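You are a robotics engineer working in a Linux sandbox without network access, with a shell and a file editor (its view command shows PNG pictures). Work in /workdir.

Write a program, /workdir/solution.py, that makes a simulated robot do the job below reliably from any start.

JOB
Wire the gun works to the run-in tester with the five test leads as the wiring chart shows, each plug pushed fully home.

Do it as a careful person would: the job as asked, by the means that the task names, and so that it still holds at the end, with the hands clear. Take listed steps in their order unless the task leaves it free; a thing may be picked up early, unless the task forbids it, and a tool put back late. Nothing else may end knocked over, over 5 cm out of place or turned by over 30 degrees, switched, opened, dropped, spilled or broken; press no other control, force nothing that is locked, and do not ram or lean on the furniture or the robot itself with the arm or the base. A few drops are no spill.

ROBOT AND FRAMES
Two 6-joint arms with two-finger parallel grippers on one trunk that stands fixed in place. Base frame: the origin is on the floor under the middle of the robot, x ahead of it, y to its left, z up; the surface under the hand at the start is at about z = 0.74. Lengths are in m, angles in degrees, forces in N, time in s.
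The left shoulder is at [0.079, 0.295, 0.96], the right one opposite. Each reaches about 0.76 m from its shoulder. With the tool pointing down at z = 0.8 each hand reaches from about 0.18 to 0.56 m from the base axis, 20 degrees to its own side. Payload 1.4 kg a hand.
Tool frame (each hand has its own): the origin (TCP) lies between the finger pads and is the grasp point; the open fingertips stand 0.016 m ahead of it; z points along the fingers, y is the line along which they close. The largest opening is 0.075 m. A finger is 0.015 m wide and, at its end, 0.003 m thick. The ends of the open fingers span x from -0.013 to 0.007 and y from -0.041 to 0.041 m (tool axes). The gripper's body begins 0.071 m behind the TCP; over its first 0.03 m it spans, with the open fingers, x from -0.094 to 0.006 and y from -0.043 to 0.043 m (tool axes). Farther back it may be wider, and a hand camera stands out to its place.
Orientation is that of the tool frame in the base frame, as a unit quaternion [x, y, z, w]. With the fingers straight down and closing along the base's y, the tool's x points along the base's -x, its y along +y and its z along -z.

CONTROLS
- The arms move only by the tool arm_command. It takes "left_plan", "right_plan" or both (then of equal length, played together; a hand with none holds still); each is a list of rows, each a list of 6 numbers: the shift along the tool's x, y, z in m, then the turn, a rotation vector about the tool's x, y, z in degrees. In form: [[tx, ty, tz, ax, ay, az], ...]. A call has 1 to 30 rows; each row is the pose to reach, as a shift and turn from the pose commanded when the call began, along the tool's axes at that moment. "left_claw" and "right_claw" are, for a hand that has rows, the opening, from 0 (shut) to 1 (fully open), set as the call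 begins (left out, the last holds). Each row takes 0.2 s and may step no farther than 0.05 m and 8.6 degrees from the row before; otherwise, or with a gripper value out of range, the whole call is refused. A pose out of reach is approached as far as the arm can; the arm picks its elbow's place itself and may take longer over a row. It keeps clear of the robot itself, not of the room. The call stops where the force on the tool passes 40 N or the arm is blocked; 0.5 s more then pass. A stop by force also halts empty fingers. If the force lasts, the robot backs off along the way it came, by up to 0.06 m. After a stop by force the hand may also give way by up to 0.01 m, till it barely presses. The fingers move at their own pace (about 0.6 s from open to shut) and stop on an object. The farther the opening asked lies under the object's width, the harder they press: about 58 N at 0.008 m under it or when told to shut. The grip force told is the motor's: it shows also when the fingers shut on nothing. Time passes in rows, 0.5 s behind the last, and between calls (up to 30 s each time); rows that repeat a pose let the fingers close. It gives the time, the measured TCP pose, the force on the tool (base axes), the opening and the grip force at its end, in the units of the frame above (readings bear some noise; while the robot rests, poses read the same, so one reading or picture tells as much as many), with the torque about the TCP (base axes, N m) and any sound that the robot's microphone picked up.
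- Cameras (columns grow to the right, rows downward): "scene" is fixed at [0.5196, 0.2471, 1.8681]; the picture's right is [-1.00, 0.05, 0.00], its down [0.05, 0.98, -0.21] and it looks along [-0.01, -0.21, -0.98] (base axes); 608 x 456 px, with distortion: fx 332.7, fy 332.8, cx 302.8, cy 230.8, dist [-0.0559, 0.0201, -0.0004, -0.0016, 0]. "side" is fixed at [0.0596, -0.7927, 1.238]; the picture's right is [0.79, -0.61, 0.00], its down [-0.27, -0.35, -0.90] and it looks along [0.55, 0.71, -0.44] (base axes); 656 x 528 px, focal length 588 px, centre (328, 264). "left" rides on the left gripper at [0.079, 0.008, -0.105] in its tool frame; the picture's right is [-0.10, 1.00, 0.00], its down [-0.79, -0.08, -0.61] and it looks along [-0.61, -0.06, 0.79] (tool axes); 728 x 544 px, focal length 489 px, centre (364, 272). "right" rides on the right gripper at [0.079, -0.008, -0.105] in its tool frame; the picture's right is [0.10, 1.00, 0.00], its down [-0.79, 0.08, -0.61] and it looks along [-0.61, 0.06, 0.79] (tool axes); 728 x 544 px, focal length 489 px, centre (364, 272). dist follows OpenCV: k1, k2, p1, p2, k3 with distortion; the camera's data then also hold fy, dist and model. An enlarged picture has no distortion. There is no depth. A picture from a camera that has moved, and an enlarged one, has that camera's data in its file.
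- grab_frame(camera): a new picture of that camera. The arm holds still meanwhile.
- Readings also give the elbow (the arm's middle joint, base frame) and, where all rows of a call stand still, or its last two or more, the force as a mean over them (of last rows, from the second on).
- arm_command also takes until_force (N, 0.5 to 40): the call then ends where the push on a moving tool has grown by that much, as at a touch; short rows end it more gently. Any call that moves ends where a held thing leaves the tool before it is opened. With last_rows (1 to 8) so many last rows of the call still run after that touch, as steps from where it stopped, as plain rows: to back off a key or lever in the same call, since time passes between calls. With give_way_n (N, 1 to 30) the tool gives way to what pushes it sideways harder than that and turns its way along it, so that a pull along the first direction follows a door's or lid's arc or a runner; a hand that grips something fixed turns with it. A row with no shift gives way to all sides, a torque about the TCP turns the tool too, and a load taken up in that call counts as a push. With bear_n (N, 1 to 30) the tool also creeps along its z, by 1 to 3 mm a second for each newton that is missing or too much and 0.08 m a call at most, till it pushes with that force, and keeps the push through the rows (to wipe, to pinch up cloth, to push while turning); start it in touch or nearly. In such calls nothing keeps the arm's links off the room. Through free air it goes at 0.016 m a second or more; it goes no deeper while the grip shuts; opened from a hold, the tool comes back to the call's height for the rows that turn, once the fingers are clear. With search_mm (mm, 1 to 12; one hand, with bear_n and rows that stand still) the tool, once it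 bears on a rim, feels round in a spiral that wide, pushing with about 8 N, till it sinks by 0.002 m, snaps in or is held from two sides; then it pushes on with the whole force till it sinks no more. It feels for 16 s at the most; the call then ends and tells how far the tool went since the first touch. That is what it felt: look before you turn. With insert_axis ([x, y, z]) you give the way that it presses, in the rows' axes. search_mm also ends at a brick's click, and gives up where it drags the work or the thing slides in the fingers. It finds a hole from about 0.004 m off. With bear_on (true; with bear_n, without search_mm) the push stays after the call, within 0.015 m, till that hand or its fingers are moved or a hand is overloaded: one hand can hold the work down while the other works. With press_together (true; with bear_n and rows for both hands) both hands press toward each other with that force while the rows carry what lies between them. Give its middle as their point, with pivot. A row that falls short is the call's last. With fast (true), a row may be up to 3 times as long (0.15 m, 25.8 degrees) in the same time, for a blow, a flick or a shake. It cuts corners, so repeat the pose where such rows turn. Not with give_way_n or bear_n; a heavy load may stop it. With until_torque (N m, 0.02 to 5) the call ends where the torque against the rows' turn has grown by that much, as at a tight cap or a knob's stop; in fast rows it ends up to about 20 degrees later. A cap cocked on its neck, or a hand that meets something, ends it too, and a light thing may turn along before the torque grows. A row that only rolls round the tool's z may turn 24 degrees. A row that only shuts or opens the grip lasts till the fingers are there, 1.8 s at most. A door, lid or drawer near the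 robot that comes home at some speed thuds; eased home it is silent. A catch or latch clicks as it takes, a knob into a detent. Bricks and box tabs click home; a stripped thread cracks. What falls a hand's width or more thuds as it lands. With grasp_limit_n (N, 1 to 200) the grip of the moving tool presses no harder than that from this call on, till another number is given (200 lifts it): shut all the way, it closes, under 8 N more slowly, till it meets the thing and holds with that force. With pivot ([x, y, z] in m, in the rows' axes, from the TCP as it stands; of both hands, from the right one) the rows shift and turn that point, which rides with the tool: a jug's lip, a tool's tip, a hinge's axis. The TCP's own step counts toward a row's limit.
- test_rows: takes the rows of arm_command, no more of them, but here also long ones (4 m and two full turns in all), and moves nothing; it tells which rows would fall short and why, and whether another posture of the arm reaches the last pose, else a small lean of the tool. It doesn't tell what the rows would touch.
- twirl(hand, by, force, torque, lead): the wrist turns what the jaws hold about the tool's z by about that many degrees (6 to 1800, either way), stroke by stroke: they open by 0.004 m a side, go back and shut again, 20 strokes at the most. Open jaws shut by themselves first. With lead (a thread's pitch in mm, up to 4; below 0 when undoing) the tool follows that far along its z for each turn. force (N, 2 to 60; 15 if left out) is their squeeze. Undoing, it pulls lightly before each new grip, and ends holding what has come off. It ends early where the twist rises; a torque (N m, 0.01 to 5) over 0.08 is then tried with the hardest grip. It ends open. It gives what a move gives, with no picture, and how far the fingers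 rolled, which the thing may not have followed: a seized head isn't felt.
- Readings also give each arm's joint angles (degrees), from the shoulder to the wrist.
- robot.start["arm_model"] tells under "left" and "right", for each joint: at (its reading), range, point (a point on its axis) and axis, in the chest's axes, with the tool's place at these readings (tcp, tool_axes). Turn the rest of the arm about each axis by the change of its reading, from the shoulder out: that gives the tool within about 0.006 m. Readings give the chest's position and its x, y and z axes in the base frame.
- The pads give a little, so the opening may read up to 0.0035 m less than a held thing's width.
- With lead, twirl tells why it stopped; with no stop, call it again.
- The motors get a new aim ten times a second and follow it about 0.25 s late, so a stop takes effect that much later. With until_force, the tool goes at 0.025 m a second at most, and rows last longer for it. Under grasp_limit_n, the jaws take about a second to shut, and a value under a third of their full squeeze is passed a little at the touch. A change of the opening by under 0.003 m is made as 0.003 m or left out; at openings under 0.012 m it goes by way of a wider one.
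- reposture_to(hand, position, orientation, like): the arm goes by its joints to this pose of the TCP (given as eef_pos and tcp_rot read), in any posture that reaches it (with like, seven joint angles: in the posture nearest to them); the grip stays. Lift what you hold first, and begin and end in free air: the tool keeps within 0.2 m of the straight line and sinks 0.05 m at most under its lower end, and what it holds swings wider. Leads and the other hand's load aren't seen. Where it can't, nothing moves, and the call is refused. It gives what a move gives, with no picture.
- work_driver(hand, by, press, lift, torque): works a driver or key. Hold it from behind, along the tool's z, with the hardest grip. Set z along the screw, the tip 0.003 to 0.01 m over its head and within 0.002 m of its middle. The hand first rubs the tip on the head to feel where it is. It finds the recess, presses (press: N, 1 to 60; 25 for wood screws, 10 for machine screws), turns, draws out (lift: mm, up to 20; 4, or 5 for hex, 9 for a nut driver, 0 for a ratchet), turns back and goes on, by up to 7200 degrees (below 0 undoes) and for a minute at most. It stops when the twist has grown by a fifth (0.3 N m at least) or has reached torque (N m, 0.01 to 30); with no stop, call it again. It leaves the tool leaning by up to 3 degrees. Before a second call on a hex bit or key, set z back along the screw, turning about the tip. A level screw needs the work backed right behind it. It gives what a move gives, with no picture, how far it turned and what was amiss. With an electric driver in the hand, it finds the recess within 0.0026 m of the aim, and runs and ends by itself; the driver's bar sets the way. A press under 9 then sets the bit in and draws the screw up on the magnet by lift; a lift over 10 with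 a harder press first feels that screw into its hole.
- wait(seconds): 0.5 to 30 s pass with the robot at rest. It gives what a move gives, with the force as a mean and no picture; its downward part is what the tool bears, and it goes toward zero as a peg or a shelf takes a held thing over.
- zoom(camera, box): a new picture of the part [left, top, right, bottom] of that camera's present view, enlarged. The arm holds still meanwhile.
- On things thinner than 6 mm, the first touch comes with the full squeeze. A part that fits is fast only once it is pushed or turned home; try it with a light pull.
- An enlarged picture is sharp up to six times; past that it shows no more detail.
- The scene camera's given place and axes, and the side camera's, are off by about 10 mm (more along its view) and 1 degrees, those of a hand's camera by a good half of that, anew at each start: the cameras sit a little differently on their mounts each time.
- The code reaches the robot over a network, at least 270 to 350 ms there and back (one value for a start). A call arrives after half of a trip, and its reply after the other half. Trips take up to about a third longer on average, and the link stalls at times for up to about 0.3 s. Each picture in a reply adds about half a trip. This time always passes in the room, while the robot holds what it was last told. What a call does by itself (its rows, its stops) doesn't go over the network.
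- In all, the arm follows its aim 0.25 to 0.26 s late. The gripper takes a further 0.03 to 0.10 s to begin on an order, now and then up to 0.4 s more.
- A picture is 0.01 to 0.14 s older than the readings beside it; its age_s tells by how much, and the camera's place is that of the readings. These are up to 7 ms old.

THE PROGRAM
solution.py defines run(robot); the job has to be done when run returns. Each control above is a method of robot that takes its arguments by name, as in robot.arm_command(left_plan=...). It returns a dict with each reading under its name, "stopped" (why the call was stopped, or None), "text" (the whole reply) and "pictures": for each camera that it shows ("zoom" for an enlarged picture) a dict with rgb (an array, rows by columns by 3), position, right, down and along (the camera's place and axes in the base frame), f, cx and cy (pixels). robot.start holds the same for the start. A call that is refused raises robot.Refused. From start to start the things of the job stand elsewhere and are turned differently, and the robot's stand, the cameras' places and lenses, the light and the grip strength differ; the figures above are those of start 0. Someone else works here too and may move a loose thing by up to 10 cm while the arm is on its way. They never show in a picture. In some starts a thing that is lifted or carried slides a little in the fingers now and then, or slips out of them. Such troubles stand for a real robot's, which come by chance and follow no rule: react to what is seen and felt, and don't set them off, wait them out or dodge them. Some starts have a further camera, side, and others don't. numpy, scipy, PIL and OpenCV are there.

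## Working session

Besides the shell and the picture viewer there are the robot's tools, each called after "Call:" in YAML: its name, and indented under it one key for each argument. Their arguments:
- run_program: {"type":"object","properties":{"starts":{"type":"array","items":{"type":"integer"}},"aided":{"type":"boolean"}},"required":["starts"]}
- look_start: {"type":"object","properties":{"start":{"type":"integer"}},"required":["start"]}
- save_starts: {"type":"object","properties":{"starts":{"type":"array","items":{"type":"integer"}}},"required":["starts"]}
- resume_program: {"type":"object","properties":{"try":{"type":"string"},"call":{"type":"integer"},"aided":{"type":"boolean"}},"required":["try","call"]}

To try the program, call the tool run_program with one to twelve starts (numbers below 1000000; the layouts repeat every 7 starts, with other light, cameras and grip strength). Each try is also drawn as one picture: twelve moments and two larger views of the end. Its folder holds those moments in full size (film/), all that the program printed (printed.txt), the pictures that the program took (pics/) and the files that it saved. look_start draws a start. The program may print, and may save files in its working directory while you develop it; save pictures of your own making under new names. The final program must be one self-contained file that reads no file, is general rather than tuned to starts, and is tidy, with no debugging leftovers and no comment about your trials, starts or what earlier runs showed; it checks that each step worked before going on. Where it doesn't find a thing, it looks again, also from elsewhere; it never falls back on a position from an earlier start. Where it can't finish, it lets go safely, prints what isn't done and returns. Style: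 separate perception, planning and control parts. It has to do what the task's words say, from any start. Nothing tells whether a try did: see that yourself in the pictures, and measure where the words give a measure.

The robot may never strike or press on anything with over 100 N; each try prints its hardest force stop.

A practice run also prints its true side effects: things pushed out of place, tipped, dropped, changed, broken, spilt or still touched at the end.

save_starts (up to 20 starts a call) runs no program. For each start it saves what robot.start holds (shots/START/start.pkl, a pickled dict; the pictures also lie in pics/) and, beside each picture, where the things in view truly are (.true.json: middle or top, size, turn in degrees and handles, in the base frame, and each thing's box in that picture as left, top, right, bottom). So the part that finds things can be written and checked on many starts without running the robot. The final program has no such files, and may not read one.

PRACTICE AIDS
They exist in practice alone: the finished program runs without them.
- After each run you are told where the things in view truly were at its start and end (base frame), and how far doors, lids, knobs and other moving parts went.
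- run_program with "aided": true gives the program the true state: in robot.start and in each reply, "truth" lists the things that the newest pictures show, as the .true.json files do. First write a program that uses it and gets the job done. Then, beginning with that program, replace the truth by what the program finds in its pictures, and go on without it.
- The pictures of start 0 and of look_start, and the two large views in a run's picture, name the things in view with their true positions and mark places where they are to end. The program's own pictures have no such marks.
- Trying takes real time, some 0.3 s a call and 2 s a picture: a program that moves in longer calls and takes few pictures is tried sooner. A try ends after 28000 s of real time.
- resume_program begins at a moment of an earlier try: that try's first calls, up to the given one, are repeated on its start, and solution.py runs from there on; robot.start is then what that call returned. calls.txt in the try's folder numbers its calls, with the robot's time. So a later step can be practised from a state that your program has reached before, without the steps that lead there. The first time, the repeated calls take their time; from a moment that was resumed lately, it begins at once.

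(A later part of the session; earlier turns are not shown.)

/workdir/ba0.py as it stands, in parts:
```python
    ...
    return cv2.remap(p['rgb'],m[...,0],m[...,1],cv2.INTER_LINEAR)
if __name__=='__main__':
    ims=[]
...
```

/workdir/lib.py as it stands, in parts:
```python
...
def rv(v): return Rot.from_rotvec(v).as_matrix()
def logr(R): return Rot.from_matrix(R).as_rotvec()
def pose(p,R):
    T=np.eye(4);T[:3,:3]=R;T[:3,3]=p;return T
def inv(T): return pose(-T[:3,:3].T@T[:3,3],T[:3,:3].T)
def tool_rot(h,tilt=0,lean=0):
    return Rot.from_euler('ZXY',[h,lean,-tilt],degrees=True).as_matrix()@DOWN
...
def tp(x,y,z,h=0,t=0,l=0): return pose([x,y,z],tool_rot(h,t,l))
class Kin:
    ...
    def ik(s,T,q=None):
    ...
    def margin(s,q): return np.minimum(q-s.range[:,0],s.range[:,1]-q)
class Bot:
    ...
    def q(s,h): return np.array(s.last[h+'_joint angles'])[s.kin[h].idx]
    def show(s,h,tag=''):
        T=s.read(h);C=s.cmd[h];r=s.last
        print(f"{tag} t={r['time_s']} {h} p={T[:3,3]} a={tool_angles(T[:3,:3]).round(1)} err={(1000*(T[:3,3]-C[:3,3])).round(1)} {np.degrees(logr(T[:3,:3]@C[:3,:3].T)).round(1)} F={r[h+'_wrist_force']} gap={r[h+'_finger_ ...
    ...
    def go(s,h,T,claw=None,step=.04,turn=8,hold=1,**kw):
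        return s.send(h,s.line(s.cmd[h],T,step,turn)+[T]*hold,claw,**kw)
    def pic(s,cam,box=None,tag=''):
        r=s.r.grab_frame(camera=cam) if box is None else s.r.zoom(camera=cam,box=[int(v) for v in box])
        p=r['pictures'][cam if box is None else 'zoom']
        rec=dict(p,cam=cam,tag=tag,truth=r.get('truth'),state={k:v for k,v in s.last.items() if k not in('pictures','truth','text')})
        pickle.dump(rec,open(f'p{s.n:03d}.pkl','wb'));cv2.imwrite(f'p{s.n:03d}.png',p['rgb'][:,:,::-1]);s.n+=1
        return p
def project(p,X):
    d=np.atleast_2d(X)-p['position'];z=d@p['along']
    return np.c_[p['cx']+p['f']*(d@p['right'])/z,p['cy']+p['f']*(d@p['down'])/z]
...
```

View /workdir/tmp/a.png

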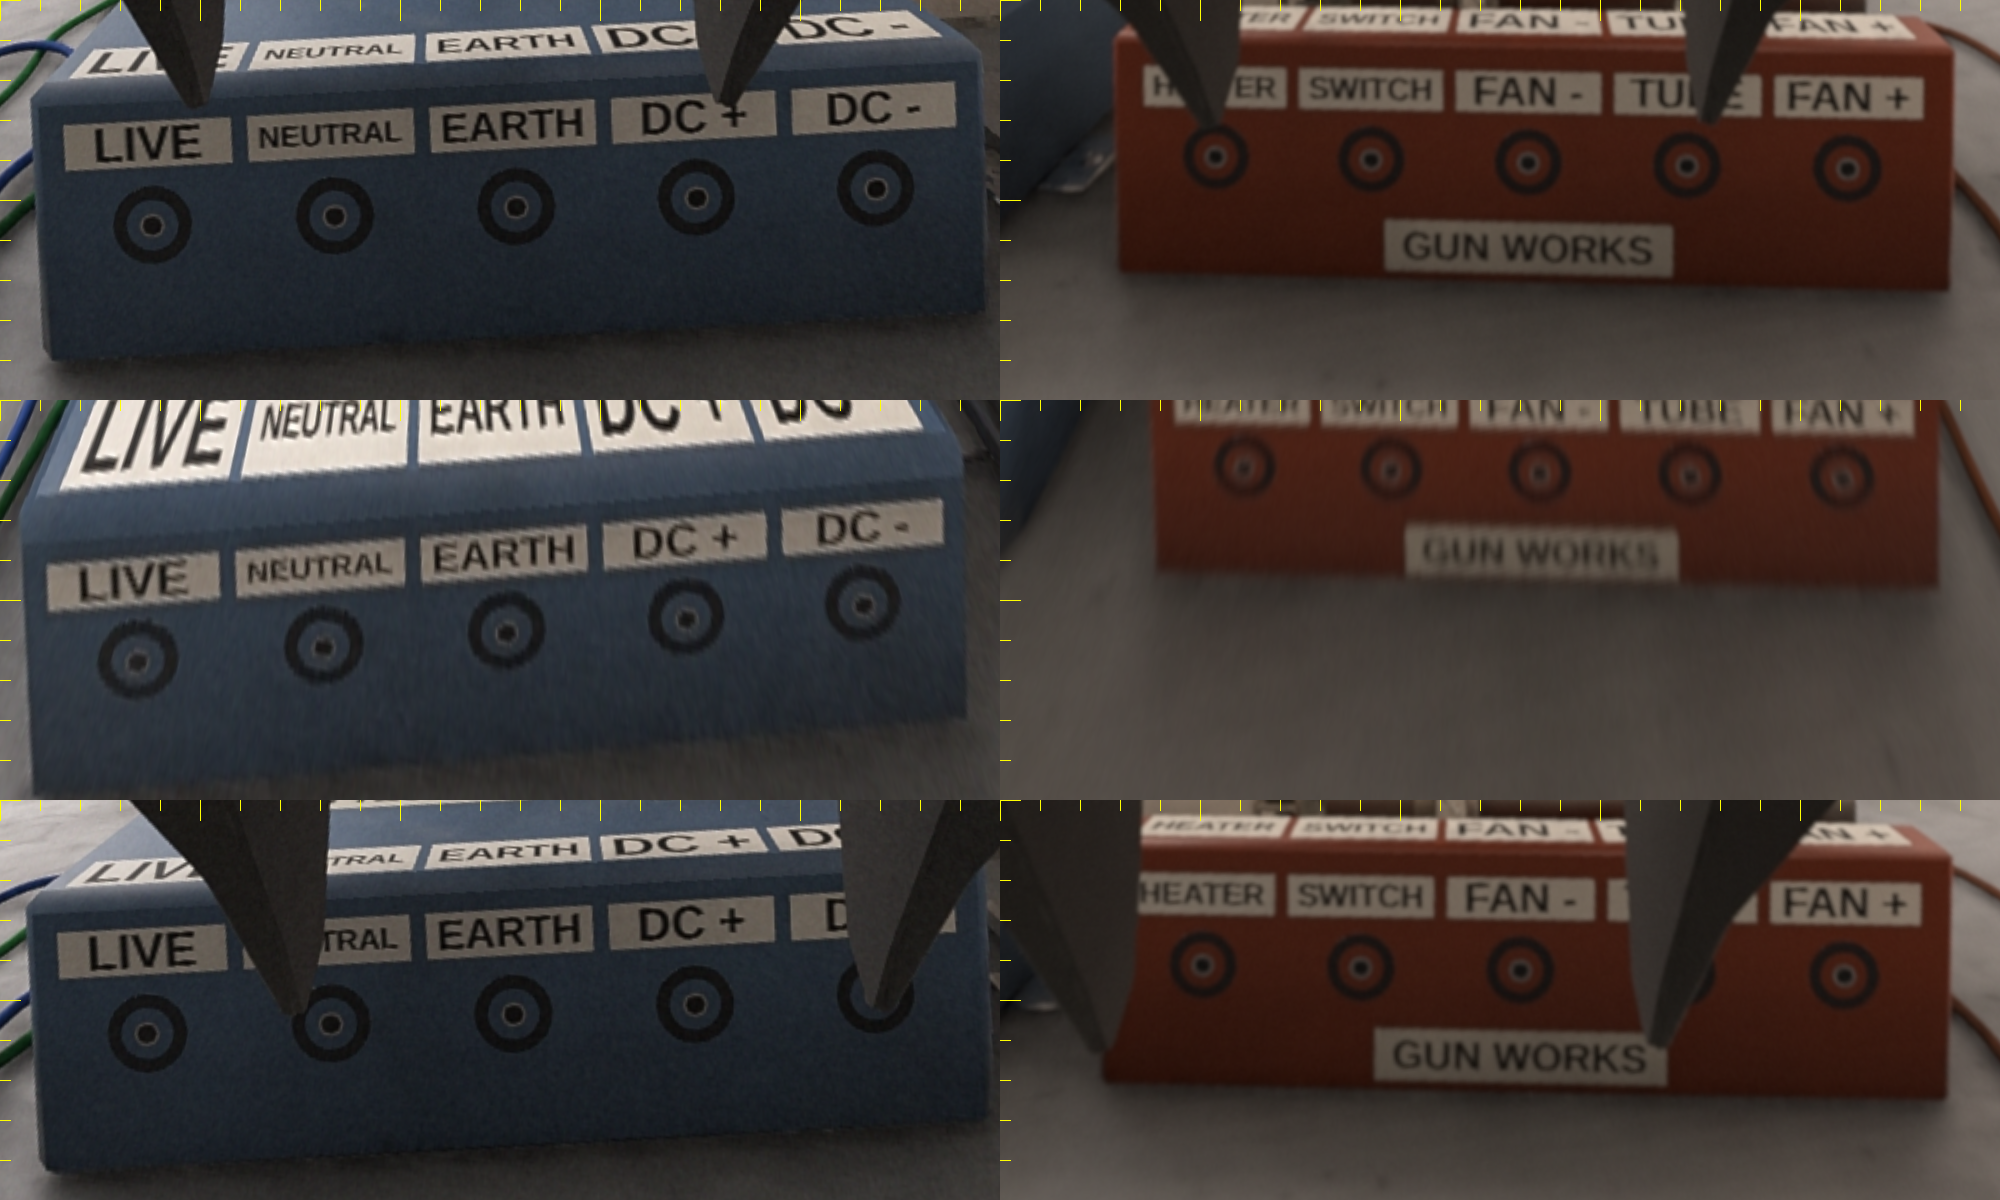

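```bash
cd /workdir; cat > solution.py <<'E'
import sys; sys.path.insert(0,'/workdir')
from lib import *
def run(robot):
    b=Bot(robot)
    rng=np.random.default_rng(1)
    cam=np.array([0.079,0,-0.105]);al=np.array([-.61,0,.79]);
    for h,o,s in (('left','right',1),('right','left',-1)):
        b.go(o,tp(0.27,-s*0.4,0.95,0,0))
        b.go(h,tp(0.33,s*0.2,0.95,0,0),claw=1)
        n=0
        while n<36:
            hd=rng.uniform(-70,70);t=rng.uniform(0,45);l=rng.uniform(-40,25)*s
            R=tool_rot(hd,t,l)
            tgt=np.array([0.46,s*0.13*rng.choice([1,1,-1]),0.775])
            d=rng.uniform(.2,.36)
            look=al+np.array([.79,0,.61])*rng.uniform(.1,.35)
            look/=np.linalg.norm(look)
            c=tgt-R@look*d;p=c-R@cam
            if p[2]<0.85 or c[2]<.84 or p[0]>0.43 or p[0]<0.24 or c[0]>0.36 or abs(p[1])>.45 or s*p[1]<-.12: continue
            T=pose(p,R);q,e=b.kin[h].ik(T)
            if e>1e-4 or b.kin[h].margin(q).min()<8 or q[2]<45 or q[1]<-5: continue
            b.go(h,T,hold=2);b.show(h);b.pic(h);n+=1
        b.go(h,tp(0.33,s*0.2,0.95,0,0))
E
```

```text
(no output)
```

Call:
run_program:
  starts: [0,8,3]

```text
start 0: the program ran to its end; ended at 292 s after 158 calls; force stops 0; side effects: none; picture: runs/005_start0/film.png
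truly, at the start (base frame, m): brown test lead middle [0.541, -0.326, 0.743]; brown plug middle [0.388, -0.349, 0.747], turned 36.0 degrees; brown plug middle [0.388, -0.301, 0.747], turned 40.0 degrees; blue test lead middle [0.532, 0.314, 0.749]; blue plug middle [0.389, 0.269, 0.747], turned 49.0 degrees; blue plug middle [0.378, 0.316, 0.747], turned 11.0 degrees; green test lead middle [0.62, 0.291, 0.743]; green plug middle [0.465, 0.284, 0.747], turned 59.0 degrees; green plug middle [0.471, 0.332, 0.747], turned 52.0 degrees; red test lead middle [0.546, -0.43, 0.743]; red plug middle [0.392, -0.436, 0.747], turned -27.0 degrees; red plug middle [0.397, -0.388, 0.747], turned -69.0 degrees; yellow test lead middle [0.63, 0.448, 0.743]; yellow plug middle [0.48, 0.416, 0.747], turned 3.0 degrees; yellow plug middle [0.477, 0.464, 0.747], turned -59.0 degrees; wiring chart middle [0.692, 0.004, 0.907], turned -89.0 degrees
truly, at the end (base frame, m): brown test lead middle [0.541, -0.326, 0.743]; brown plug middle [0.388, -0.349, 0.747], turned 36.0 degrees; brown plug middle [0.388, -0.301, 0.747], turned 40.0 degrees; blue test lead middle [0.532, 0.314, 0.749]; blue plug middle [0.389, 0.269, 0.747], turned 49.0 degrees; blue plug middle [0.378, 0.316, 0.747], turned 11.0 degrees; green test lead middle [0.62, 0.291, 0.743]; green plug middle [0.465, 0.284, 0.747], turned 59.0 degrees; green plug middle [0.471, 0.332, 0.747], turned 52.0 degrees; red test lead middle [0.546, -0.43, 0.743]; red plug middle [0.392, -0.436, 0.747], turned -27.0 degrees; red plug middle [0.397, -0.388, 0.747], turned -69.0 degrees; yellow test lead middle [0.63, 0.448, 0.743]; yellow plug middle [0.48, 0.416, 0.747], turned 3.0 degrees; yellow plug middle [0.477, 0.464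, 0.747], turned -59.0 degrees; wiring chart middle [0.692, 0.004, 0.907], turned -89.0 degrees
 1.3] [-0.3 -0.2  0.1] F=[4.2, 3.6, 0.8] gap=0.075 g=0.0 q=[37.1 44.3 73.5 41.7 68.2 23.1] stop=None
 t=235.4 right p=[ 0.4059 -0.1661  0.8751] a=[-8.5  2.3 23.9] err=[ 4.4  1.1 -1.7] [-0.2 -0.1  0. ] F=[1.7, -0.2, -0.4] gap=0.075 g=0.0 q=[  9.3  25.2 101.3  43.5  68.1  20.3] stop=None
 t=242.4 right p=[ 0.3419 -0.023   0.8944] a=[ 68.3  39.7 -24.9] err=[ 1.4 -1.1 -0.6] [-0.1  0.1 -0.4] F=[0.4, 1.1, -0.4] gap=0.075 g=0.0 q=[ 50.3   4.1 132.1  -1.6  96.4 -29.7] stop=None
 t=248.6 right p=[ 0.4295 -0.1783  0.8986] a=[ 9.3 10.1 18.9] err=[0. 0. 1.] [-0.3 -0.4  0.1] F=[-2.1, -0.2, -0.9] gap=0.075 g=0.0 q=[10.  27.1 90.8 51.3 71.4  4.1] stop=None
 t=251.5 right p=[0.385  0.0219 0.9578] a=[15.2 11.9 26.3] err=[0.2 2.3 3.5] [ 0.4 -0.4  0.3] F=[1.8, -0.2, 0.4] gap=0.075 g=0.0 q=[35.4 30.6 74.6 53.5 70.4 26.7] stop=None
 t=254.5 right p=[ 0.4187 -0.152   0.8883] a=[-7.9  3.3 16.2] err=[3.6 3.1 4. ] [ 0.3 -0.5 -0.2] F=[-1.1, -0.8, 0.9] gap=0.075 g=0.0 q=[14.1 27.9 92.  50.7 76.3 23.6] stop=None
 t=257.1 right p=[ 0.4084 -0.1493  0.8519] a=[-4.1 25.3 16.4] err=[ 0.2 -0.  -0.2] [ 0.   0.6 -0.1] F=[2.7, 0.5, -0.4] gap=0.075 g=0.0 q=[ 18.6  13.9 123.   13.6  86.   27.4] stop=None
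 t=262.3 right p=[ 0.3737 -0.1625  0.9806] a=[ 60.7   1.  -16.1] err=[ 0.8  0.2 -2.1] [ 0.2  0.1 -0.5] F=[-1.9, -1.5, -1.6] gap=0.075 g=0.0 q=[ 33.8  15.5  88.3  68.  103.9 -28. ] stop=None
 t=268.9 right p=[ 0.355  -0.0759  0.9198] a=[-37.2  32.    8.3] err=[ 1.1 -0.7  0.6] [ 0.3 -0.  -0.1] F=[-0.5, -1.8, 0.2] gap=0.075 g=0.2 q=[ 44.5  12.2 106.2  48.3 120.5  80.5] stop=None
 t=271.5 right p=[ 0.3543 -0.1198  0.9131] a=[-37.2  18.4  21.8] err=[ 0.2  0.2 -0.4] [-0.4  0.   0. ] F=[0.9, 1.7, -0.1] gap=0.075 g=0.0 q=[ 28.8  -1.9 125.5  29.3  98.3  67.6] stop=None
 t=274.3 right p=[ 0.28   -0.0688  0.8561] a=[-36.2  39.9  34.9] err=[ 1.9 -0.8  0. ] [ 0.   0.2 -0.1] F=[-0.3, 0.9, 0.3] gap=0.075 g=0.0 q=[ 61.8  -1.6 149.4   3.5 134.1  99.1] stop=None
 t=278.2 right p=[ 0.3782 -0.193   0.8654] a=[21.9 41.5 17.1] err=[ 0.5 -0.  -0.8] [ 0.2 -0.2 -0. ] F=[-2.2, 1.0, -0.4] gap=0.075 g=0.1 q=[  7.9  -0.2 141.8  -1.2  68.1   0.5] stop=None
 t=284.4 right p=[ 0.3867 -0.1024  0.889 ] a=[-65.1   2.1  24.6] err=[-1.3 -0.7 -1.2] [-0.2  0.3  0.1] F=[-3.9, -2.4, -1.0] gap=0.075 g=0.1 q=[ 25.6   7.2 123.3  24.9  92.4  90.7] stop=None
 t=288.6 right p=[ 0.3574 -0.048   0.8902] a=[-27.8  20.8 -11.4] err=[1.1 0.4 0.8] [ 0.4 -0.3 -0.2] F=[0.0, 0.0, 0.2] gap=0.075 g=0.1 q=[ 44.3  35.2  78.6  70.3 113.3  70.9] stop=None

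start 8: the program ran to its end; ended at 284 s after 158 calls; force stops 0; side effects: none; picture: runs/005_start8/film.png
truly, at the start (base frame, m): brown test lead middle [0.588, -0.315, 0.743]; brown plug middle [0.441, -0.362, 0.747], turned 45.0 degrees; brown plug middle [0.433, -0.315, 0.747], turned 49.0 degrees; blue test lead middle [0.534, 0.293, 0.743]; blue plug middle [0.43, 0.186, 0.747], turned -42.0 degrees; blue plug middle [0.429, 0.234, 0.747], turned -5.0 degrees; green test lead middle [0.581, 0.413, 0.743]; green plug middle [0.438, 0.356, 0.747], turned 50.0 degrees; green plug middle [0.427, 0.403, 0.747], turned 54.0 degrees; red test lead middle [0.526, -0.542, 0.743]; red plug middle [0.389, -0.473, 0.747], turned 33.0 degrees; red plug middle [0.417, -0.434, 0.747], turned -72.0 degrees; yellow test lead middle [0.522, 0.527, 0.743]; yellow plug middle [0.381, 0.464, 0.747], turned 15.0 degrees; yellow plug middle [0.368, 0.51, 0.747], turned -47.0 degrees
truly, at the end (base frame, m): brown test lead middle [0.588, -0.315, 0.743]; brown plug middle [0.441, -0.362, 0.747], turned 45.0 degrees; brown plug middle [0.433, -0.315, 0.747], turned 49.0 degrees; blue test lead middle [0.534, 0.293, 0.743]; blue plug middle [0.43, 0.186, 0.747], turned -42.0 degrees; blue plug middle [0.429, 0.234, 0.747], turned -5.0 degrees; green test lead middle [0.581, 0.413, 0.743]; green plug middle [0.438, 0.356, 0.747], turned 50.0 degrees; green plug middle [0.427, 0.403, 0.747], turned 54.0 degrees; red test lead middle [0.526, -0.542, 0.743]; red plug middle [0.389, -0.473, 0.747], turned 33.0 degrees; red plug middle [0.417, -0.434, 0.747], turned -72.0 degrees; yellow test lead middle [0.522, 0.527, 0.743]; yellow plug middle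 [0.381, 0.464, 0.747], turned 15.0 degrees; yellow plug middle [0.368, 0.51, 0.747], turned -47.0 degrees
 0. ] F=[-2.1, -1.6, -0.3] gap=0.0749 g=0.0 q=[37.  44.2 73.8 41.8 68.3 23.1] stop=None
 t=229.4 right p=[ 0.4039 -0.166   0.8763] a=[-8.8  2.4 24. ] err=[ 2.4  1.2 -0.5] [-0.1 -0.2 -0.2] F=[1.6, 1.1, 0.2] gap=0.0749 g=0.1 q=[  9.4  24.5 102.   43.2  68.1  20.6] stop=None
 t=236.1 right p=[ 0.3414 -0.0234  0.8927] a=[ 68.3  39.3 -24.7] err=[ 0.9 -1.5 -2.3] [-0.3  0.4 -0.5] F=[1.1, 1.1, 0.4] gap=0.0749 g=0.0 q=[ 50.3   4.3 132.1  -1.4  96.4 -29.5] stop=None
 t=242.1 right p=[ 0.4309 -0.1787  0.8983] a=[ 9.4 10.  19.1] err=[ 1.4 -0.4  0.7] [-0.1 -0.3  0.2] F=[-1.7, -1.2, 0.0] gap=0.0749 g=0.0 q=[ 9.8 27.4 90.4 51.5 71.2  3.8] stop=None
 t=245.0 right p=[0.3845 0.017  0.9559] a=[14.6 11.5 26.2] err=[-0.3 -2.6  1.6] [ 0.1 -0.1 -0.1] F=[-3.0, -1.0, 1.1] gap=0.0749 g=0.0 q=[34.8 30.1 75.8 53.2 70.3 26.6] stop=None
 t=248.0 right p=[ 0.4151 -0.1553  0.8872] a=[-7.8  3.1 16.1] err=[ 0.  -0.2  2.9] [ 0.2 -0.3 -0. ] F=[-1.1, 0.2, 1.4] gap=0.0749 g=0.0 q=[13.7 27.4 93.  50.6 76.2 23. ] stop=None
 t=250.5 right p=[ 0.4079 -0.1485  0.8507] a=[-3.7 25.5 16.5] err=[-0.3  0.8 -1.4] [0.2 0.4 0.2] F=[2.7, 0.3, -1.0] gap=0.0749 g=0.1 q=[ 18.6  13.8 123.5  12.8  85.8  27.3] stop=None
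 t=255.4 right p=[ 0.3754 -0.1613  0.9791] a=[ 60.8   0.9 -16. ] err=[ 2.5  1.4 -3.6] [ 0.2  0.2 -0.4] F=[2.5, 0.5, -0.1] gap=0.0749 g=0.2 q=[ 33.8  15.8  88.2  67.7 103.8 -28.2] stop=None
 t=261.9 right p=[ 0.3534 -0.0744  0.9205] a=[-37.1  31.8   8.4] err=[-0.5  0.8  1.3] [0.5 0.2 0.1] F=[-0.7, -2.3, -0.2] gap=0.0749 g=0.0 q=[ 44.7  11.9 106.3  48.4 120.2  80.5] stop=None
 t=264.4 right p=[ 0.3543 -0.1189  0.9133] a=[-37.6  18.2  21.8] err=[ 0.2  1.1 -0.2] [-0.2  0.2 -0.3] F=[1.6, 3.1, 1.5] gap=0.0749 g=0.1 q=[ 28.9  -1.8 125.2  29.6  98.4  68.1] stop=None
 t=267.1 right p=[ 0.2778 -0.068   0.8576] a=[-36.1  39.9  34.9] err=[-0.3 -0.   1.5] [ 0.   0.1 -0. ] F=[1.3, 1.0, 1.2] gap=0.0749 g=0.0 q=[ 62.4  -2.  149.2   4.4 134.3  99.6] stop=None
 t=270.9 right p=[ 0.3767 -0.1935  0.8662] a=[21.6 41.5 17. ] err=[-1.  -0.5  0. ] [ 0.1 -0.2 -0.3] F=[-1.4, 1.1, 0.3] gap=0.0749 g=0.1 q=[  7.9  -0.7 142.   -0.9  68.3   0.7] stop=None
 t=277.0 right p=[ 0.3864 -0.1012  0.8907] a=[-65.2   2.   24.8] err=[-1.6  0.5  0.5] [0.  0.1 0.1] F=[-0.3, -1.4, -0.4] gap=0.0749 g=0.2 q=[ 25.8   7.1 123.1  25.1  92.3  90.8] stop=None
 t=281.1 right p=[ 0.356  -0.0472  0.8917] a=[-27.8  20.6 -11.5] err=[-0.3  1.2  2.3] [ 0.5 -0.1 -0.2] F=[-1.7, -1.9, 0.7] gap=0.0749 g=0.1 q=[ 44.5  35.3  78.1  71.  113.1  71.1] stop=None

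start 3: the program ran to its end; ended at 283 s after 158 calls; force stops 0; side effects: none; picture: runs/005_start3/film.png
truly, at the start (base frame, m): brown test lead middle [0.571, -0.321, 0.743]; brown plug middle [0.42, -0.353, 0.747], turned 39.0 degrees; brown plug middle [0.418, -0.305, 0.747], turned 43.0 degrees; blue test lead middle [0.571, 0.308, 0.743]; blue plug middle [0.418, 0.323, 0.747], turned 7.0 degrees; blue plug middle [0.43, 0.37, 0.747], turned 64.0 degrees; green test lead middle [0.68, 0.399, 0.744]; green plug middle [0.527, 0.371, 0.747], turned 114.0 degrees; green plug middle [0.528, 0.419, 0.747], turned 18.0 degrees; red test lead middle [0.656, -0.408, 0.743]; red plug middle [0.532, -0.5, 0.747], turned 7.0 degrees; red plug middle [0.51, -0.457, 0.747], turned -35.0 degrees; yellow test lead middle [0.616, 0.459, 0.743]; yellow plug middle [0.465, 0.484, 0.747], turned -25.0 degrees; yellow plug middle [0.478, 0.53, 0.747], turned -109.0 degrees
truly, at the end (base frame, m): brown test lead middle [0.571, -0.321, 0.743]; brown plug middle [0.42, -0.353, 0.747], turned 39.0 degrees; brown plug middle [0.418, -0.305, 0.747], turned 43.0 degrees; blue test lead middle [0.571, 0.308, 0.743]; blue plug middle [0.418, 0.323, 0.747], turned 7.0 degrees; blue plug middle [0.43, 0.37, 0.747], turned 64.0 degrees; green test lead middle [0.68, 0.399, 0.744]; green plug middle [0.527, 0.371, 0.747], turned 114.0 degrees; green plug middle [0.528, 0.419, 0.747], turned 18.0 degrees; red test lead middle [0.656, -0.408, 0.743]; red plug middle [0.532, -0.5, 0.747], turned 7.0 degrees; red plug middle [0.51, -0.457, 0.747], turned -35.0 degrees; yellow test lead middle [0.616, 0.459, 0.743]; yellow plug middle [0.465, 0.484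, 0.747], turned -25.0 degrees; yellow plug middle [0.478, 0.53, 0.747], turned -109.0 degrees; wiring chart middle [0.73, 0.002, 0.907], turned -93.0 degrees
  1.8] [-0.2 -0.4  0.1] F=[-2.2, -0.4, -0.3] gap=0.075 g=0.1 q=[37.2 43.8 74.2 41.3 68.4 23.2] stop=None
 t=228.8 right p=[ 0.4003 -0.1664  0.8722] a=[-8.8  2.  23.5] err=[-1.2  0.8 -4.6] [-0.5  0.2 -0.2] F=[2.1, 0.6, 0.0] gap=0.075 g=0.0 q=[  9.5  24.4 103.1  42.5  68.4  20.7] stop=None
 t=235.5 right p=[ 0.3414 -0.0242  0.8927] a=[ 68.   39.1 -24.8] err=[ 0.9 -2.3 -2.3] [-0.6  0.4 -0.9] F=[-0.1, -0.2, -0.1] gap=0.075 g=0.0 q=[ 50.4   4.3 132.1  -1.3  96.8 -29.4] stop=None
 t=241.4 right p=[ 0.4309 -0.178   0.8988] a=[ 9.4 10.2 18.8] err=[1.4 0.3 1.2] [-0.4 -0.6  0.1] F=[-0.7, -1.3, -0.8] gap=0.075 g=0.1 q=[10.1 27.3 90.4 51.4 71.7  4.1] stop=None
 t=244.3 right p=[0.385  0.0188 0.9543] a=[14.9 11.7 26.3] err=[ 0.2 -0.8  0. ] [ 0.2 -0.3  0.1] F=[-2.6, -0.8, -0.8] gap=0.075 g=0.0 q=[35.  30.3 75.9 52.7 70.3 26.5] stop=None
 t=247.2 right p=[ 0.4161 -0.1511  0.8867] a=[-7.8  3.2 16.1] err=[1.  4.  2.4] [ 0.2 -0.4 -0. ] F=[-2.1, -0.4, -0.4] gap=0.075 g=0.0 q=[14.3 27.7 92.7 50.4 76.4 23.7] stop=None
 t=249.7 right p=[ 0.4068 -0.1495  0.85  ] a=[-3.8 25.2 16.4] err=[-1.4 -0.2 -2.1] [0.1 0.7 0.2] F=[1.9, 0.9, -1.1] gap=0.075 g=0.0 q=[ 18.5  13.9 123.4  13.2  85.7  27.1] stop=None
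 t=254.6 right p=[ 0.3745 -0.1622  0.9798] a=[ 61.    0.7 -16. ] err=[ 1.6  0.5 -2.9] [ 0.   0.3 -0.3] F=[1.5, -0.1, -0.4] gap=0.075 g=0.1 q=[ 33.8  15.7  88.2  67.9 103.9 -28.2] stop=None
 t=261.1 right p=[ 0.3546 -0.0755  0.92  ] a=[-37.1  32.2   8.2] err=[ 0.7 -0.3  0.8] [ 0.1 -0.1  0. ] F=[0.0, -1.6, -0.9] gap=0.075 g=0.2 q=[ 44.7  12.2 106.1  48.6 120.6  80.6] stop=None
 t=263.6 right p=[ 0.353 -0.121  0.912] a=[-37.5  18.3  21.7] err=[-1.1 -1.  -1.5] [-0.4  0.1 -0.3] F=[0.7, -0.2, 1.0] gap=0.075 g=0.1 q=[ 28.8  -2.2 126.   29.2  98.4  67.8] stop=None
 t=266.3 right p=[ 0.2789 -0.0686  0.8554] a=[-36.1  39.6  34.9] err=[ 0.8 -0.6 -0.7] [0.2 0.3 0.1] F=[0.4, 0.6, 0.4] gap=0.075 g=0.1 q=[ 61.9  -1.7 149.5   3.4 134.   99.2] stop=None
 t=270.0 right p=[ 0.3778 -0.192   0.868 ] a=[21.9 41.6 17. ] err=[0.1 1.  1.8] [ 0.1 -0.4 -0.1] F=[-1.8, -0.2, -0.2] gap=0.075 g=0.1 q=[  8.2  -0.7 141.7  -0.7  68.3   0.7] stop=None
 t=275.9 right p=[ 0.3894 -0.1024  0.891 ] a=[-65.    2.1  25.1] err=[ 1.4 -0.7  0.8] [ 0.1 -0.2  0.2] F=[0.1, 0.3, 0.1] gap=0.075 g=0.0 q=[ 25.4   7.2 122.9  24.8  92.3  90.4] stop=None
 t=280.0 right p=[ 0.3566 -0.048   0.8898] a=[-28.2  20.8 -11.2] err=[0.3 0.4 0.4] [ 0.6 -0.4 -0.5] F=[-0.3, -1.5, -0.1] gap=0.075 g=0.0 q=[ 44.3  35.1  78.8  70.2 113.1  71.2] stop=None
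```

```bash
cd /workdir; ls -la --time-style=full-iso runs/005_start*/p000.png runs/005_start*/p071.png | awk '{print $7,$9}'; df -h . | tail -1; du -sh runs; python3 - <<'E'
from lib import *
# fingers: dark-pixel frequency over many views gives the finger mask
ims=[]
for st in (0,8,3):
  row=[]
  for rng in (range(0,36),range(36,72)):
    a=np.array([cv2.imread(f'runs/005_start{st}/p{i:03d}.png').max(2) for i in rng])
    row.append(np.percentile(a,85,axis=0).astype(np.uint8))
  ims.append(np.hstack(row))
cv2.imwrite('tmp/a.png',cv2.resize(np.vstack(ims),None,fx=.6,fy=.6))
E
```

```text
10:34:07.138179647 runs/005_start0/p000.png
10:37:29.534187045 runs/005_start0/p071.png
10:34:07.514179661 runs/005_start3/p000.png
10:37:22.286186780 runs/005_start3/p071.png
10:34:05.090179572 runs/005_start8/p000.png
10:37:20.154186702 runs/005_start8/p071.png
/dev/vda        252G  2.1G   80G   3% /
612M	runs
```

View /workdir/tmp/a.png

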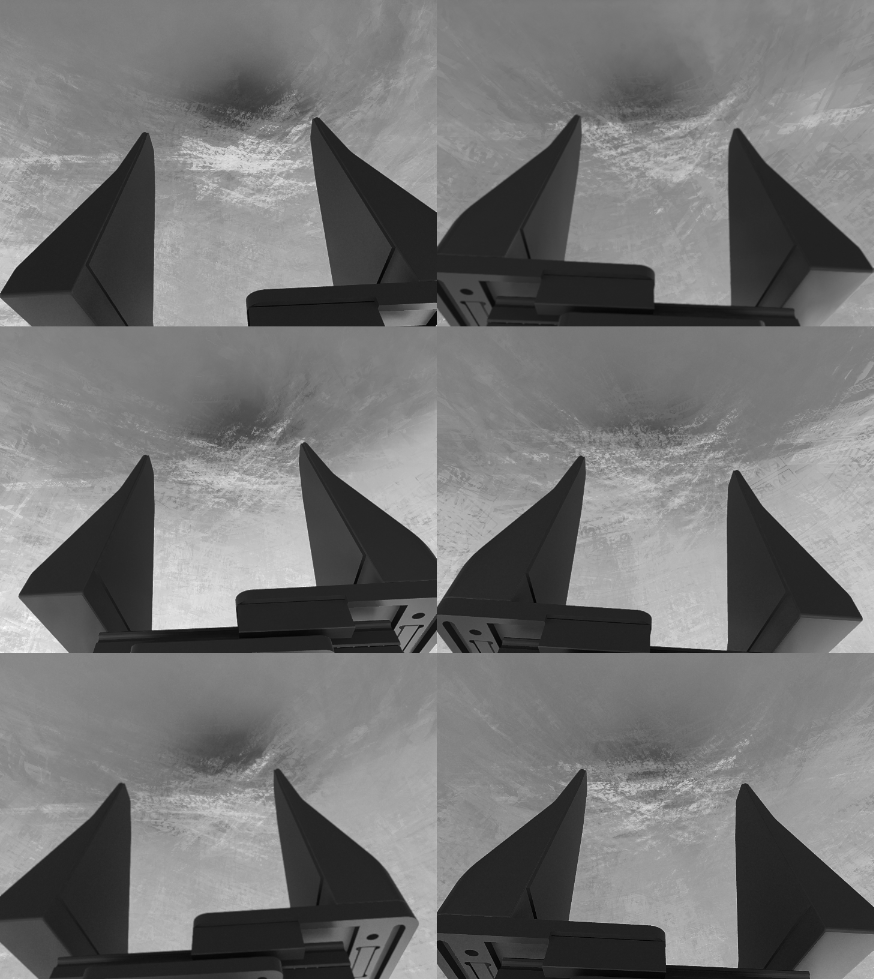

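```bash
cd /workdir; cat > pan.py <<'E'
from lib import *
from scipy import ndimage as ndi
def load(f): return pickle.load(open(f,'rb'))
def campose(p): 
    return pose(p['position'],Rot.from_matrix(np.c_[p['right'],p['down'],p['along']]).as_matrix())
def proj(p,C,X):
    d=(X-C[:3,3])@C[:3,:3]
    z=np.maximum(d[...,2],1e-3)
    return np.stack([p['cx']+p['f']*d[...,0]/z,p['cy']+p['f']*d[...,1]/z],-1)
def samp(im,uv):
    sh=uv.shape[:-1];uv=uv.reshape(-1,2)-.5
    return ndi.map_coordinates(im,[uv[:,1],uv[:,0]],order=1,cval=np.nan).reshape(sh)
D0={'tester':dict(pitch=.04,ro=.0085,ri=.0055,lw=.0185,lh=.0052,lz=.018,top=.031,tx0=.005,tx1=.023,tw=.0185,bot=-.030,gw=0,gz0=0,gz1=0),
    'gun':dict(pitch=.04,ro=.0085,ri=.0055,lw=.0185,lh=.0052,lz=.018,top=.031,tx0=.003,tx1=.018,tw=.0185,bot=-.030,gw=.036,gz0=-.028,gz1=-.014)}
def edges(kind,d):
    P=[];N=[];G=[]
    def add(p,n,g):P.append(p);N.append(n);G.append(g)
    for k in range(-2,3):
        y=k*d['pitch']
        for a in np.arange(16)*np.pi/8:
            n=np.array([0,np.cos(a),np.sin(a)])
            add([0,y,0]+n*d['ro'],n,0)
            add([0,y,0]+n*d['ri'],-n,1)
        for s in (-1,1):
            for t in np.linspace(-.85,.85,7):
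                add([0,y+t*d['lw'],d['lz']+s*d['lh']],[0,0,s],2)
                add([d['tx1'] if s>0 else d['tx0'],y+t*d['tw'],d['top']],[s,0,0],3)
            for t in (-.6,0,.6):
                add([0,y+s*d['lw'],d['lz']+t*d['lh']],[0,s,0],4)
                add([(d['tx0']+d['tx1'])/2+t*(d['tx1']-d['tx0'])/2,y+s*d['tw'],d['top']],[0,s,0],5)
    for t in np.linspace(-.09,.09,19): add([0,t,d['bot']],[0,0,1],6)
    if kind=='gun':
        for t in np.linspace(-.9,.9,10): add([0,t*d['gw'],d['gz1']],[0,0,1],2)
        for s in(-1,1):
            for t in(.25,.5,.75): add([0,s*d['gw'],d['gz0']+t*(d['gz1']-d['gz0'])],[0,s,0],4)
    return np.array(P,float),np.array(N,float),np.array(G)
def chroma(p,kind):
    im=cv2.GaussianBlur(p['rgb'].astype(np.float32),(0,0),.7)
    c=(im[...,2]-im[...,0]);lum=im.mean(2)
    c=c+lum*.06
    c=c if kind=='tester' else -c
    return c/(lum+15),lum,im.max(2)
def coarse(p,C,kind):
    ch,lum,mx=chroma(p,kind)
    u,v=np.meshgrid(.15-np.arange(300)*.001,.06-np.arange(120)*.001)
    im=np.nan_to_num(samp(np.clip(ch,0,.45),proj(p,C,np.stack([0*u,u,v],-1)))).astype(np.float32)
    best=None
    for sc in np.arange(.84,1.17,.04):
      for ang in np.radians(np.arange(-8,8.1,2)):
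        a,b=np.meshgrid(.108-np.arange(217)*.001,.030-np.arange(61)*.001)
        y=(a*np.cos(ang)+b*np.sin(ang))/sc;z=(-a*np.sin(ang)+b*np.cos(ang))/sc
        yy=(y+.02)%.04-.02;r=np.hypot(yy,z)
        t=np.where(((r>.0055)&(r<.0085))|(r<.0025)|((abs(z-.018)<.0052)&(abs(yy)<.0185)),-1.,1.)
        m=(abs(y)<.1)&(z>-.013)&(z<.026);ring=m&(r<.0115)
        t=np.where(m,t-t[m].mean(),0)*.3+np.where(ring,t-t[ring].mean(),0)
        t=(t/np.linalg.norm(t)).astype(np.float32)
        R=cv2.matchTemplate(im,t,cv2.TM_CCORR);_,s,_,l=cv2.minMaxLoc(R)
        if best is None or s>best[0]:best=(s,sc,ang,.15-(l[0]+108)*.001,.06-(l[1]+30)*.001)
    s,sc,ang,y0,z0=best
    P=np.array([[0,y,z] for y in(-.08,0,.08) for z in(-.01,.02)])
    Q=np.c_[P[:,0],y0+sc*(P[:,1]*np.cos(ang)-P[:,2]*np.sin(ang)),z0+sc*(P[:,1]*np.sin(ang)+P[:,2]*np.cos(ang))]
    uv=proj(p,C,Q)
    f=lambda x:np.r_[(proj(p,step(x)@C,P)-uv).ravel()/2,x[3:]/.06]
    return step(least_squares(f,np.zeros(6)).x)@C,s
def step(x): return pose(x[:3],rv(x[3:6]))
def measure(p,C,kind,d,rng,fine,chs):
    ch,lum,mx=chs
    P,N,G=edges(kind,d)
    s=np.linspace(-rng,rng,25)
    uv=proj(p,C,P[:,None]+s[None,:,None]*N[:,None])
    c=samp(np.clip(ch,-.1,.5),uv)
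    if fine: prof=np.where((G<2)[:,None],samp(mx,uv),np.where((G==6)[:,None],c*100,-samp(lum,uv)))
    else: prof=c*100
    g=np.nan_to_num(np.gradient(prof,axis=1))
    g=ndi.gaussian_filter1d(g,1,axis=1,mode='nearest')
    k=np.clip(np.argmax(g*np.exp(-.5*(s/rng/1.0)**2),1),1,23);i=np.arange(len(P))
    a,b,e=g[i,k-1],g[i,k],g[i,k+1]
    ok=(b>=a)&(b>=e)&(b>0)
    off=s[k]+(s[1]-s[0])*np.clip(.5*(a-e)/np.minimum(a-2*b+e,-1e-9),-1,1)
    Q=P+off[:,None]*N
    out=samp(ch,proj(p,C,Q+N*.0013));ins=samp(ch,proj(p,C,Q-N*.001));li=samp(lum,proj(p,C,Q-N*.0008));lo=samp(lum,proj(p,C,Q+N*.0013))
    ok&=(out>.15)&(out-ins>.08)&np.where((G>=2)&(G<6),li>lo*1.1,True)
    nrm=np.where(np.isin(G,(3,5))[:,None],[0,0,1.],[-1.,0,0])
    view=C[:3,3]-P;ok&=(view*nrm).sum(1)/np.linalg.norm(view,axis=1)>.22
    m=proj(p,C,Q);t=proj(p,C,Q+np.cross(nrm,N)*.001)-m
    n=np.c_[-t[:,1],t[:,0]];n/=np.linalg.norm(n,axis=1)[:,None]+1e-12
    return np.where(ok)[0],m[ok],n[ok],P[ok],G[ok]
def refine(p,C,kind,d,ranges=(.003,.002,.0015,.001,.001),groups=range(7)):
    chs=chroma(p,kind);C0=C
    for r in ranges:
        idx,m,n,P,G=measure(p,C,kind,d,r,r<.0012,chs)
        if len(idx)<20:return None
        w=np.isin(G,groups)
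        f=lambda x:np.r_[w*((proj(p,step(x)@C,P)-m)*n).sum(1),logr((step(x)@C)[:3,:3]@C0[:3,:3].T)/.1]
        sol=least_squares(f,np.zeros(6),loss='cauchy',f_scale=.5 if r<.0012 else 1.5,x_scale=.01)
        C=step(sol.x)@C
    res=sol.fun[:-3]
    return dict(C=C,idx=idx,m=m,n=n,inl=int((abs(res[w])<.7).sum()),rms=np.median(abs(res[w])))
if __name__=='__main__':
    import sys
    PAN={0:{'tester':(.46,.12,0),'gun':(.465,-.15,0)},8:{'tester':(.47,.12,0),'gun':(.465,-.15,0)},3:{'tester':(.50,.12,0),'gun':(.475,-.15,0)}}
    out=[]
    for st in (0,8,3):
      for i in range(72):
        p=load(f'runs/005_start{st}/p{i:03d}.pkl')
        for kind in D0:
            x,y,a=PAN[st][kind];B=pose([x,y,.77],rv([0,0,a]))
            C=inv(B)@campose(p)
            uv=proj(p,C,np.zeros(3))
            if not(0<uv[0]<728 and 0<uv[1]<480):continue
            C1,s=coarse(p,C,kind)
            r=refine(p,C1,kind,D0[kind],groups=(0,1,2,4))
            if r and r['inl']>100:
                E=campose(p)@inv(r['C'])
                if i%6==0:print(st,i,kind,round(s,1),r['inl'],round(r['rms'],2),E[:3,3],np.degrees(logr(E[:3,:3])).round(1))
                out.append((st,i,kind,r))
    pickle.dump(out,open('tmp/fits.pkl','wb'));print(len(out))
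E
time python3 pan.py
```

```text
0 0 tester 5.6 119 0.15 [0.4543 0.1176 0.7979] [-2.1 -0.8  1.3]
0 12 tester 6.9 132 0.19 [0.4566 0.1031 0.7893] [-2.9 -0.9  1.2]
0 24 tester 6.9 142 0.15 [0.4481 0.1017 0.7833] [-3.  -0.4  0.9]
0 30 tester 6.0 101 0.15 [0.4657 0.1455 0.7951] [-0.9 -1.5  1.1]
8 12 tester 5.9 140 0.19 [0.4661 0.1124 0.7831] [-2.7 -1.5  2.1]
8 24 tester 6.4 140 0.14 [0.4588 0.1112 0.7784] [-2.8 -0.8  1.8]
8 30 tester 5.3 102 0.12 [0.4687 0.1394 0.7867] [-1.1  0.3  2.1]
8 48 gun 6.4 161 0.13 [ 0.4681 -0.1474  0.7862] [1.3 0.5 0.9]
8 54 gun 5.8 118 0.09 [ 0.4651 -0.113   0.7884] [1.8 0.4 1. ]
8 66 gun 6.5 108 0.11 [ 0.4633 -0.1417  0.787 ] [1.1 1.4 0.8]
3 24 tester 7.0 101 0.11 [0.468  0.0996 0.7807] [-1.9 -1.1  0.1]
3 48 gun 6.3 158 0.17 [ 0.4649 -0.1337  0.8011] [ 0.7 -2.4  2.4]
3 54 gun 5.4 145 0.19 [ 0.4605 -0.1488  0.7982] [ 0.5 -3.3  2.1]
3 66 gun 6.4 104 0.12 [ 0.458  -0.1242  0.7902] [1.5 0.  1.7]
88
real	1m14.327s
user	2m23.797s
sys	0m1.565s
```

```bash
cd /workdir; cat > ba1.py <<'E'
from pan import *
from scipy.sparse import lil_matrix
fits=pickle.load(open('tmp/fits.pkl','rb'))
fits=[(load(f'runs/005_start{st}/p{i:03d}.pkl'),k,r['C']) for st,i,k,r in fits]
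for f in ('000','001','002','003','004','009','010','011','012','013'):
    p=load(f'runs/004_start0/p{f}.pkl');k='tester' if int(f)<5 else 'gun'
    C=inv(pose([.46,.12,.785] if k=='tester' else [.465,-.14,.785],np.eye(3)))@campose(p)
    r=refine(p,coarse(p,C,k)[0],k,D0[k],groups=(0,1,2,4))
    if r and r['inl']>60: fits.append((p,k,r['C']))
out={}
for kind in D0:
    d=dict(D0[kind]);keys=[k for k in d if k!='pitch' and d[k]!=0]
    V=[[p,C,chroma(p,kind)] for p,k,C in fits if k==kind]
    for rng in (.005,.004,.003,.002,.001,.001):
        M=[measure(p,C,kind,d,rng,rng<.0012,ch) for p,C,ch in V]
        P0=edges(kind,d)[0];dP=np.array([(edges(kind,{**d,k:d[k]+1e-4})[0]-P0)/1e-4 for k in keys])
        nk=len(keys)
        def f(x):
            P=P0+np.tensordot(x[:nk],dP,1)
            return np.concatenate([((proj(p,step(x[nk+6*j:nk+6*j+6])@C,P[m[0]])-m[1])*m[2]).sum(1) for j,((p,C,_),m) in enumerate(zip(V,M))])
        S=lil_matrix((sum(len(m[0]) for m in M),nk+6*len(V)),dtype=int);S[:,:nk]=1;o=0
        for j,m in enumerate(M): S[o:o+len(m[0]),nk+6*j:nk+6*j+6]=1;o+=len(m[0])
        sol=least_squares(f,np.zeros(nk+6*len(V)),jac_sparsity=S,loss='soft_l1',f_scale=.4,x_scale='jac',max_nfev=40)
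        for k,v in zip(keys,sol.x):d[k]+=v
        for j,v in enumerate(V): v[1]=step(sol.x[nk+6*j:nk+6*j+6])@v[1]
        G=np.concatenate([m[4] for m in M])
    print(kind,len(V),{k:round(v*1000,2) for k,v in d.items()},[(int((G==g).sum()),round(float(np.median(abs(sol.fun[G==g]))),2)) for g in range(7)])
    out[kind]=d
pickle.dump(out,open('tmp/dims.pkl','wb'))
E
time python3 ba1.py | sed 's/np.float64//g'
```

```text
tester 46 {'pitch': 40.0, 'ro': (8.58), 'ri': (5.64), 'lw': (18.24), 'lh': (5.11), 'lz': (18.1), 'top': (31.07), 'tx0': (4.56), 'tx1': (18.29), 'tw': (18.69), 'bot': (-29.21), 'gw': 0, 'gz0': 0, 'gz1': 0} [(1982, 0.11), (2148, 0.1), (1850, 0.11), (670, 0.11), (870, 0.12), (547, 0.11), (229, 0.09)]
gun 51 {'pitch': 40.0, 'ro': (8.54), 'ri': (5.68), 'lw': (18.28), 'lh': (5.14), 'lz': (18.12), 'top': (31.07), 'tx0': (4.6), 'tx1': (18.56), 'tw': (18.72), 'bot': (-31.16), 'gw': (-71.93), 'gz0': (-38701.22), 'gz1': (-15.72)} [(1991, 0.1), (2206, 0.1), (2673, 0.08), (745, 0.08), (1104, 0.08), (832, 0.1), (529, 0.09)]
real	0m19.686s
user	0m31.020s
sys	0m0.815s
```

```bash
cd /workdir; export OMP_NUM_THREADS=1; cat > ba2.py <<'E'
from pan import *
import sys
dd=dict(pitch=.04,ro=.00857,ri=.00565,lw=.01826,lh=.00512,lz=.0181,top=.03107,tx0=.00458,tx1=.0184,tw=.0187,gw=.036,gz0=-.029,gz1=-.0157)
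D={'tester':dict(dd,bot=-.0292),'gun':dict(dd,bot=-.0312)}
if __name__=='__main__':
  fits=pickle.load(open('tmp/fits.pkl','rb'));out=[]
  for st in (0,8,3):
    for kind in D:
        Es=[campose(load(f'runs/005_start{st}/p{i:03d}.pkl'))@inv(r['C']) for s,i,k,r in fits if s==st and k==kind]
        B=pose(np.median([E[:3,3] for E in Es],0),rv([0,0,np.median([logr(E[:3,:3])[2] for E in Es])]))
        print(st,kind,B[:3,3])
        for i in range(72):
            p=load(f'runs/005_start{st}/p{i:03d}.pkl');C=inv(B)@campose(p)
            uv=proj(p,C,np.zeros(3))
            if not(0<uv[0]<728 and 0<uv[1]<400):continue
            r=refine(p,coarse(p,C,kind)[0],kind,D[kind],groups=(0,1,2,3,4,5))
            if r and r['inl']>120:
                out.append((st,i,kind,r,{k:v for k,v in p.items() if k!='rgb'}))
  pickle.dump(out,open('tmp/fits2.pkl','wb'));print(len(out))
E
time python3 ba2.py
```

```text
0 tester [0.459  0.1303 0.7956]
0 gun [ 0.4511 -0.1477  0.7988]
8 tester [0.466  0.1289 0.7868]
8 gun [ 0.4667 -0.1481  0.7872]
3 tester [0.4608 0.1258 0.805 ]
3 gun [ 0.4619 -0.1444  0.7964]
107
real	1m5.183s
user	1m3.711s
sys	0m1.327s
```

```bash
cd /workdir; export OMP_NUM_THREADS=1; cat > ba3.py <<'E'
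from ba2 import *
F=pickle.load(open('tmp/fits2.pkl','rb'))
for st in (0,8,3):
  am=load(f'shots/{st}/start.pkl')['arm_model']
  K={h:Kin(am[h],np.array([0,0,.96])) for h in('left','right')}
  for h in K:
    V=[f for f in F if f[0]==st and f[4]['cam']==h]
    kind='tester' if h=='left' else 'gun'
    V=[f for f in V if f[2]==kind]
    Es=np.array([campose(f[4])@inv(f[3]['C']) for f in V]);med=np.median(Es[:,:3,3],0)
    V=[f for f,E in zip(V,Es) if np.linalg.norm(E[:3,3]-med)<.034]
    rd=[pose(f[4]['state'][h+'_eef_pos'],Rot.from_quat(f[4]['state'][h+'_tcp_rot']).as_matrix()) for f in V]
    qs=[np.array(f[4]['state'][h+'_joint angles'])[K[h].idx] for f in V]
    mount=inv(rd[0])@campose(V[0][4])
    print(st,h,len(V),'mount',mount[:3,3],'fk err',np.abs([K[h].fk(q)[:3,3]-T[:3,3] for q,T in zip(qs,rd)]).max())
    for model in ('mount','joint','flex'):
        def f(x):
            B=pose(med+x[:3],rv([0,0,x[3]]));sc=1+x[4];r=[]
            for v,T,q in zip(V,rd,qs):
                dq=np.zeros(6)
                if model!='mount':dq=x[11:17].copy()
                T0,J,P=K[h].fk(q,True)
                if model=='flex':
                    tau=np.array([np.cross(J[3:,j],(T0@[-.03,0,-.08,1])[:3]-P[j])[2] for j in range(6)])
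                    dq=dq-x[17:23]*tau/.3
                Tt=K[h].fk(q+np.degrees(dq))@inv(T0)@T
                C=v[3]['C'].copy();C[:3,3]*=sc
                E=Tt@mount@step(x[5:11])@inv(C)
                r.append(np.r_[(E[:3,3]-B[:3,3])*1000,np.degrees(logr(E[:3,:3]@B[:3,:3].T))*3])
            return np.r_[np.ravel(r),x[11:]/.1,x[5:8]/.02]
        s=least_squares(f,np.zeros(23),loss='soft_l1',x_scale=.01);x=s.x;r=s.fun[:6*len(V)].reshape(-1,6)
        print('  ',model,'B',(med+x[:3]).round(4),np.degrees(x[3]).round(1),'pitch',(40*(1+x[4])).round(2),'m',(x[5:8]*1000).round(1),np.degrees(x[8:11]).round(1),'dq',np.degrees(x[11:17]).round(1),'fl',np.degrees(x[17:]).round(1),'res',(np.median(abs(r),0)*1.48/[1,1,1,3,3,3]).round(2))
E
time python3 ba3.py
```

```text
0 left 22 mount [ 0.0794  0.0079 -0.1044] fk err 0.0005045212813309385
   mount B [0.484  0.1201 0.7752] 2.0 pitch 44.26 m [-12.6   4.5  11.3] [1.4 1.8 0.5] dq [0. 0. 0. 0. 0. 0.] fl [0. 0. 0. 0. 0. 0.] res [2.06 1.31 4.72 0.99 0.55 0.67]
   joint B [0.4707 0.1273 0.7734] 0.1 pitch 44.27 m [-2.1  2.7  4.1] [-0.1 -1.2  1.4] dq [0.  0.4 0.4 1.5 1.  0.7] fl [0. 0. 0. 0. 0. 0.] res [0.65 0.84 0.2  0.08 0.16 0.17]
   flex B [0.4715 0.1301 0.7724] 0.5 pitch 44.3 m [-2.1  1.8  4.5] [-0.2 -1.2  1.3] dq [-0.4  0.  -0.2  1.6  1.   0.6] fl [0.  0.3 0.7 0.2 0.8 1.7] res [0.43 0.74 0.23 0.07 0.14 0.16]Traceback (most recent call last):
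  File "/workdir/ba3.py", line 10, in <module>
    Es=np.array([campose(f[4])@inv(f[3]['C']) for f in V]);med=np.median(Es[:,:3,3],0)
                                                                         ~~^^^^^^^^
IndexError: too many indices for array: array is 1-dimensional, but 3 were indexed

real	0m4.917s
user	0m4.848s
sys	0m0.056s
```

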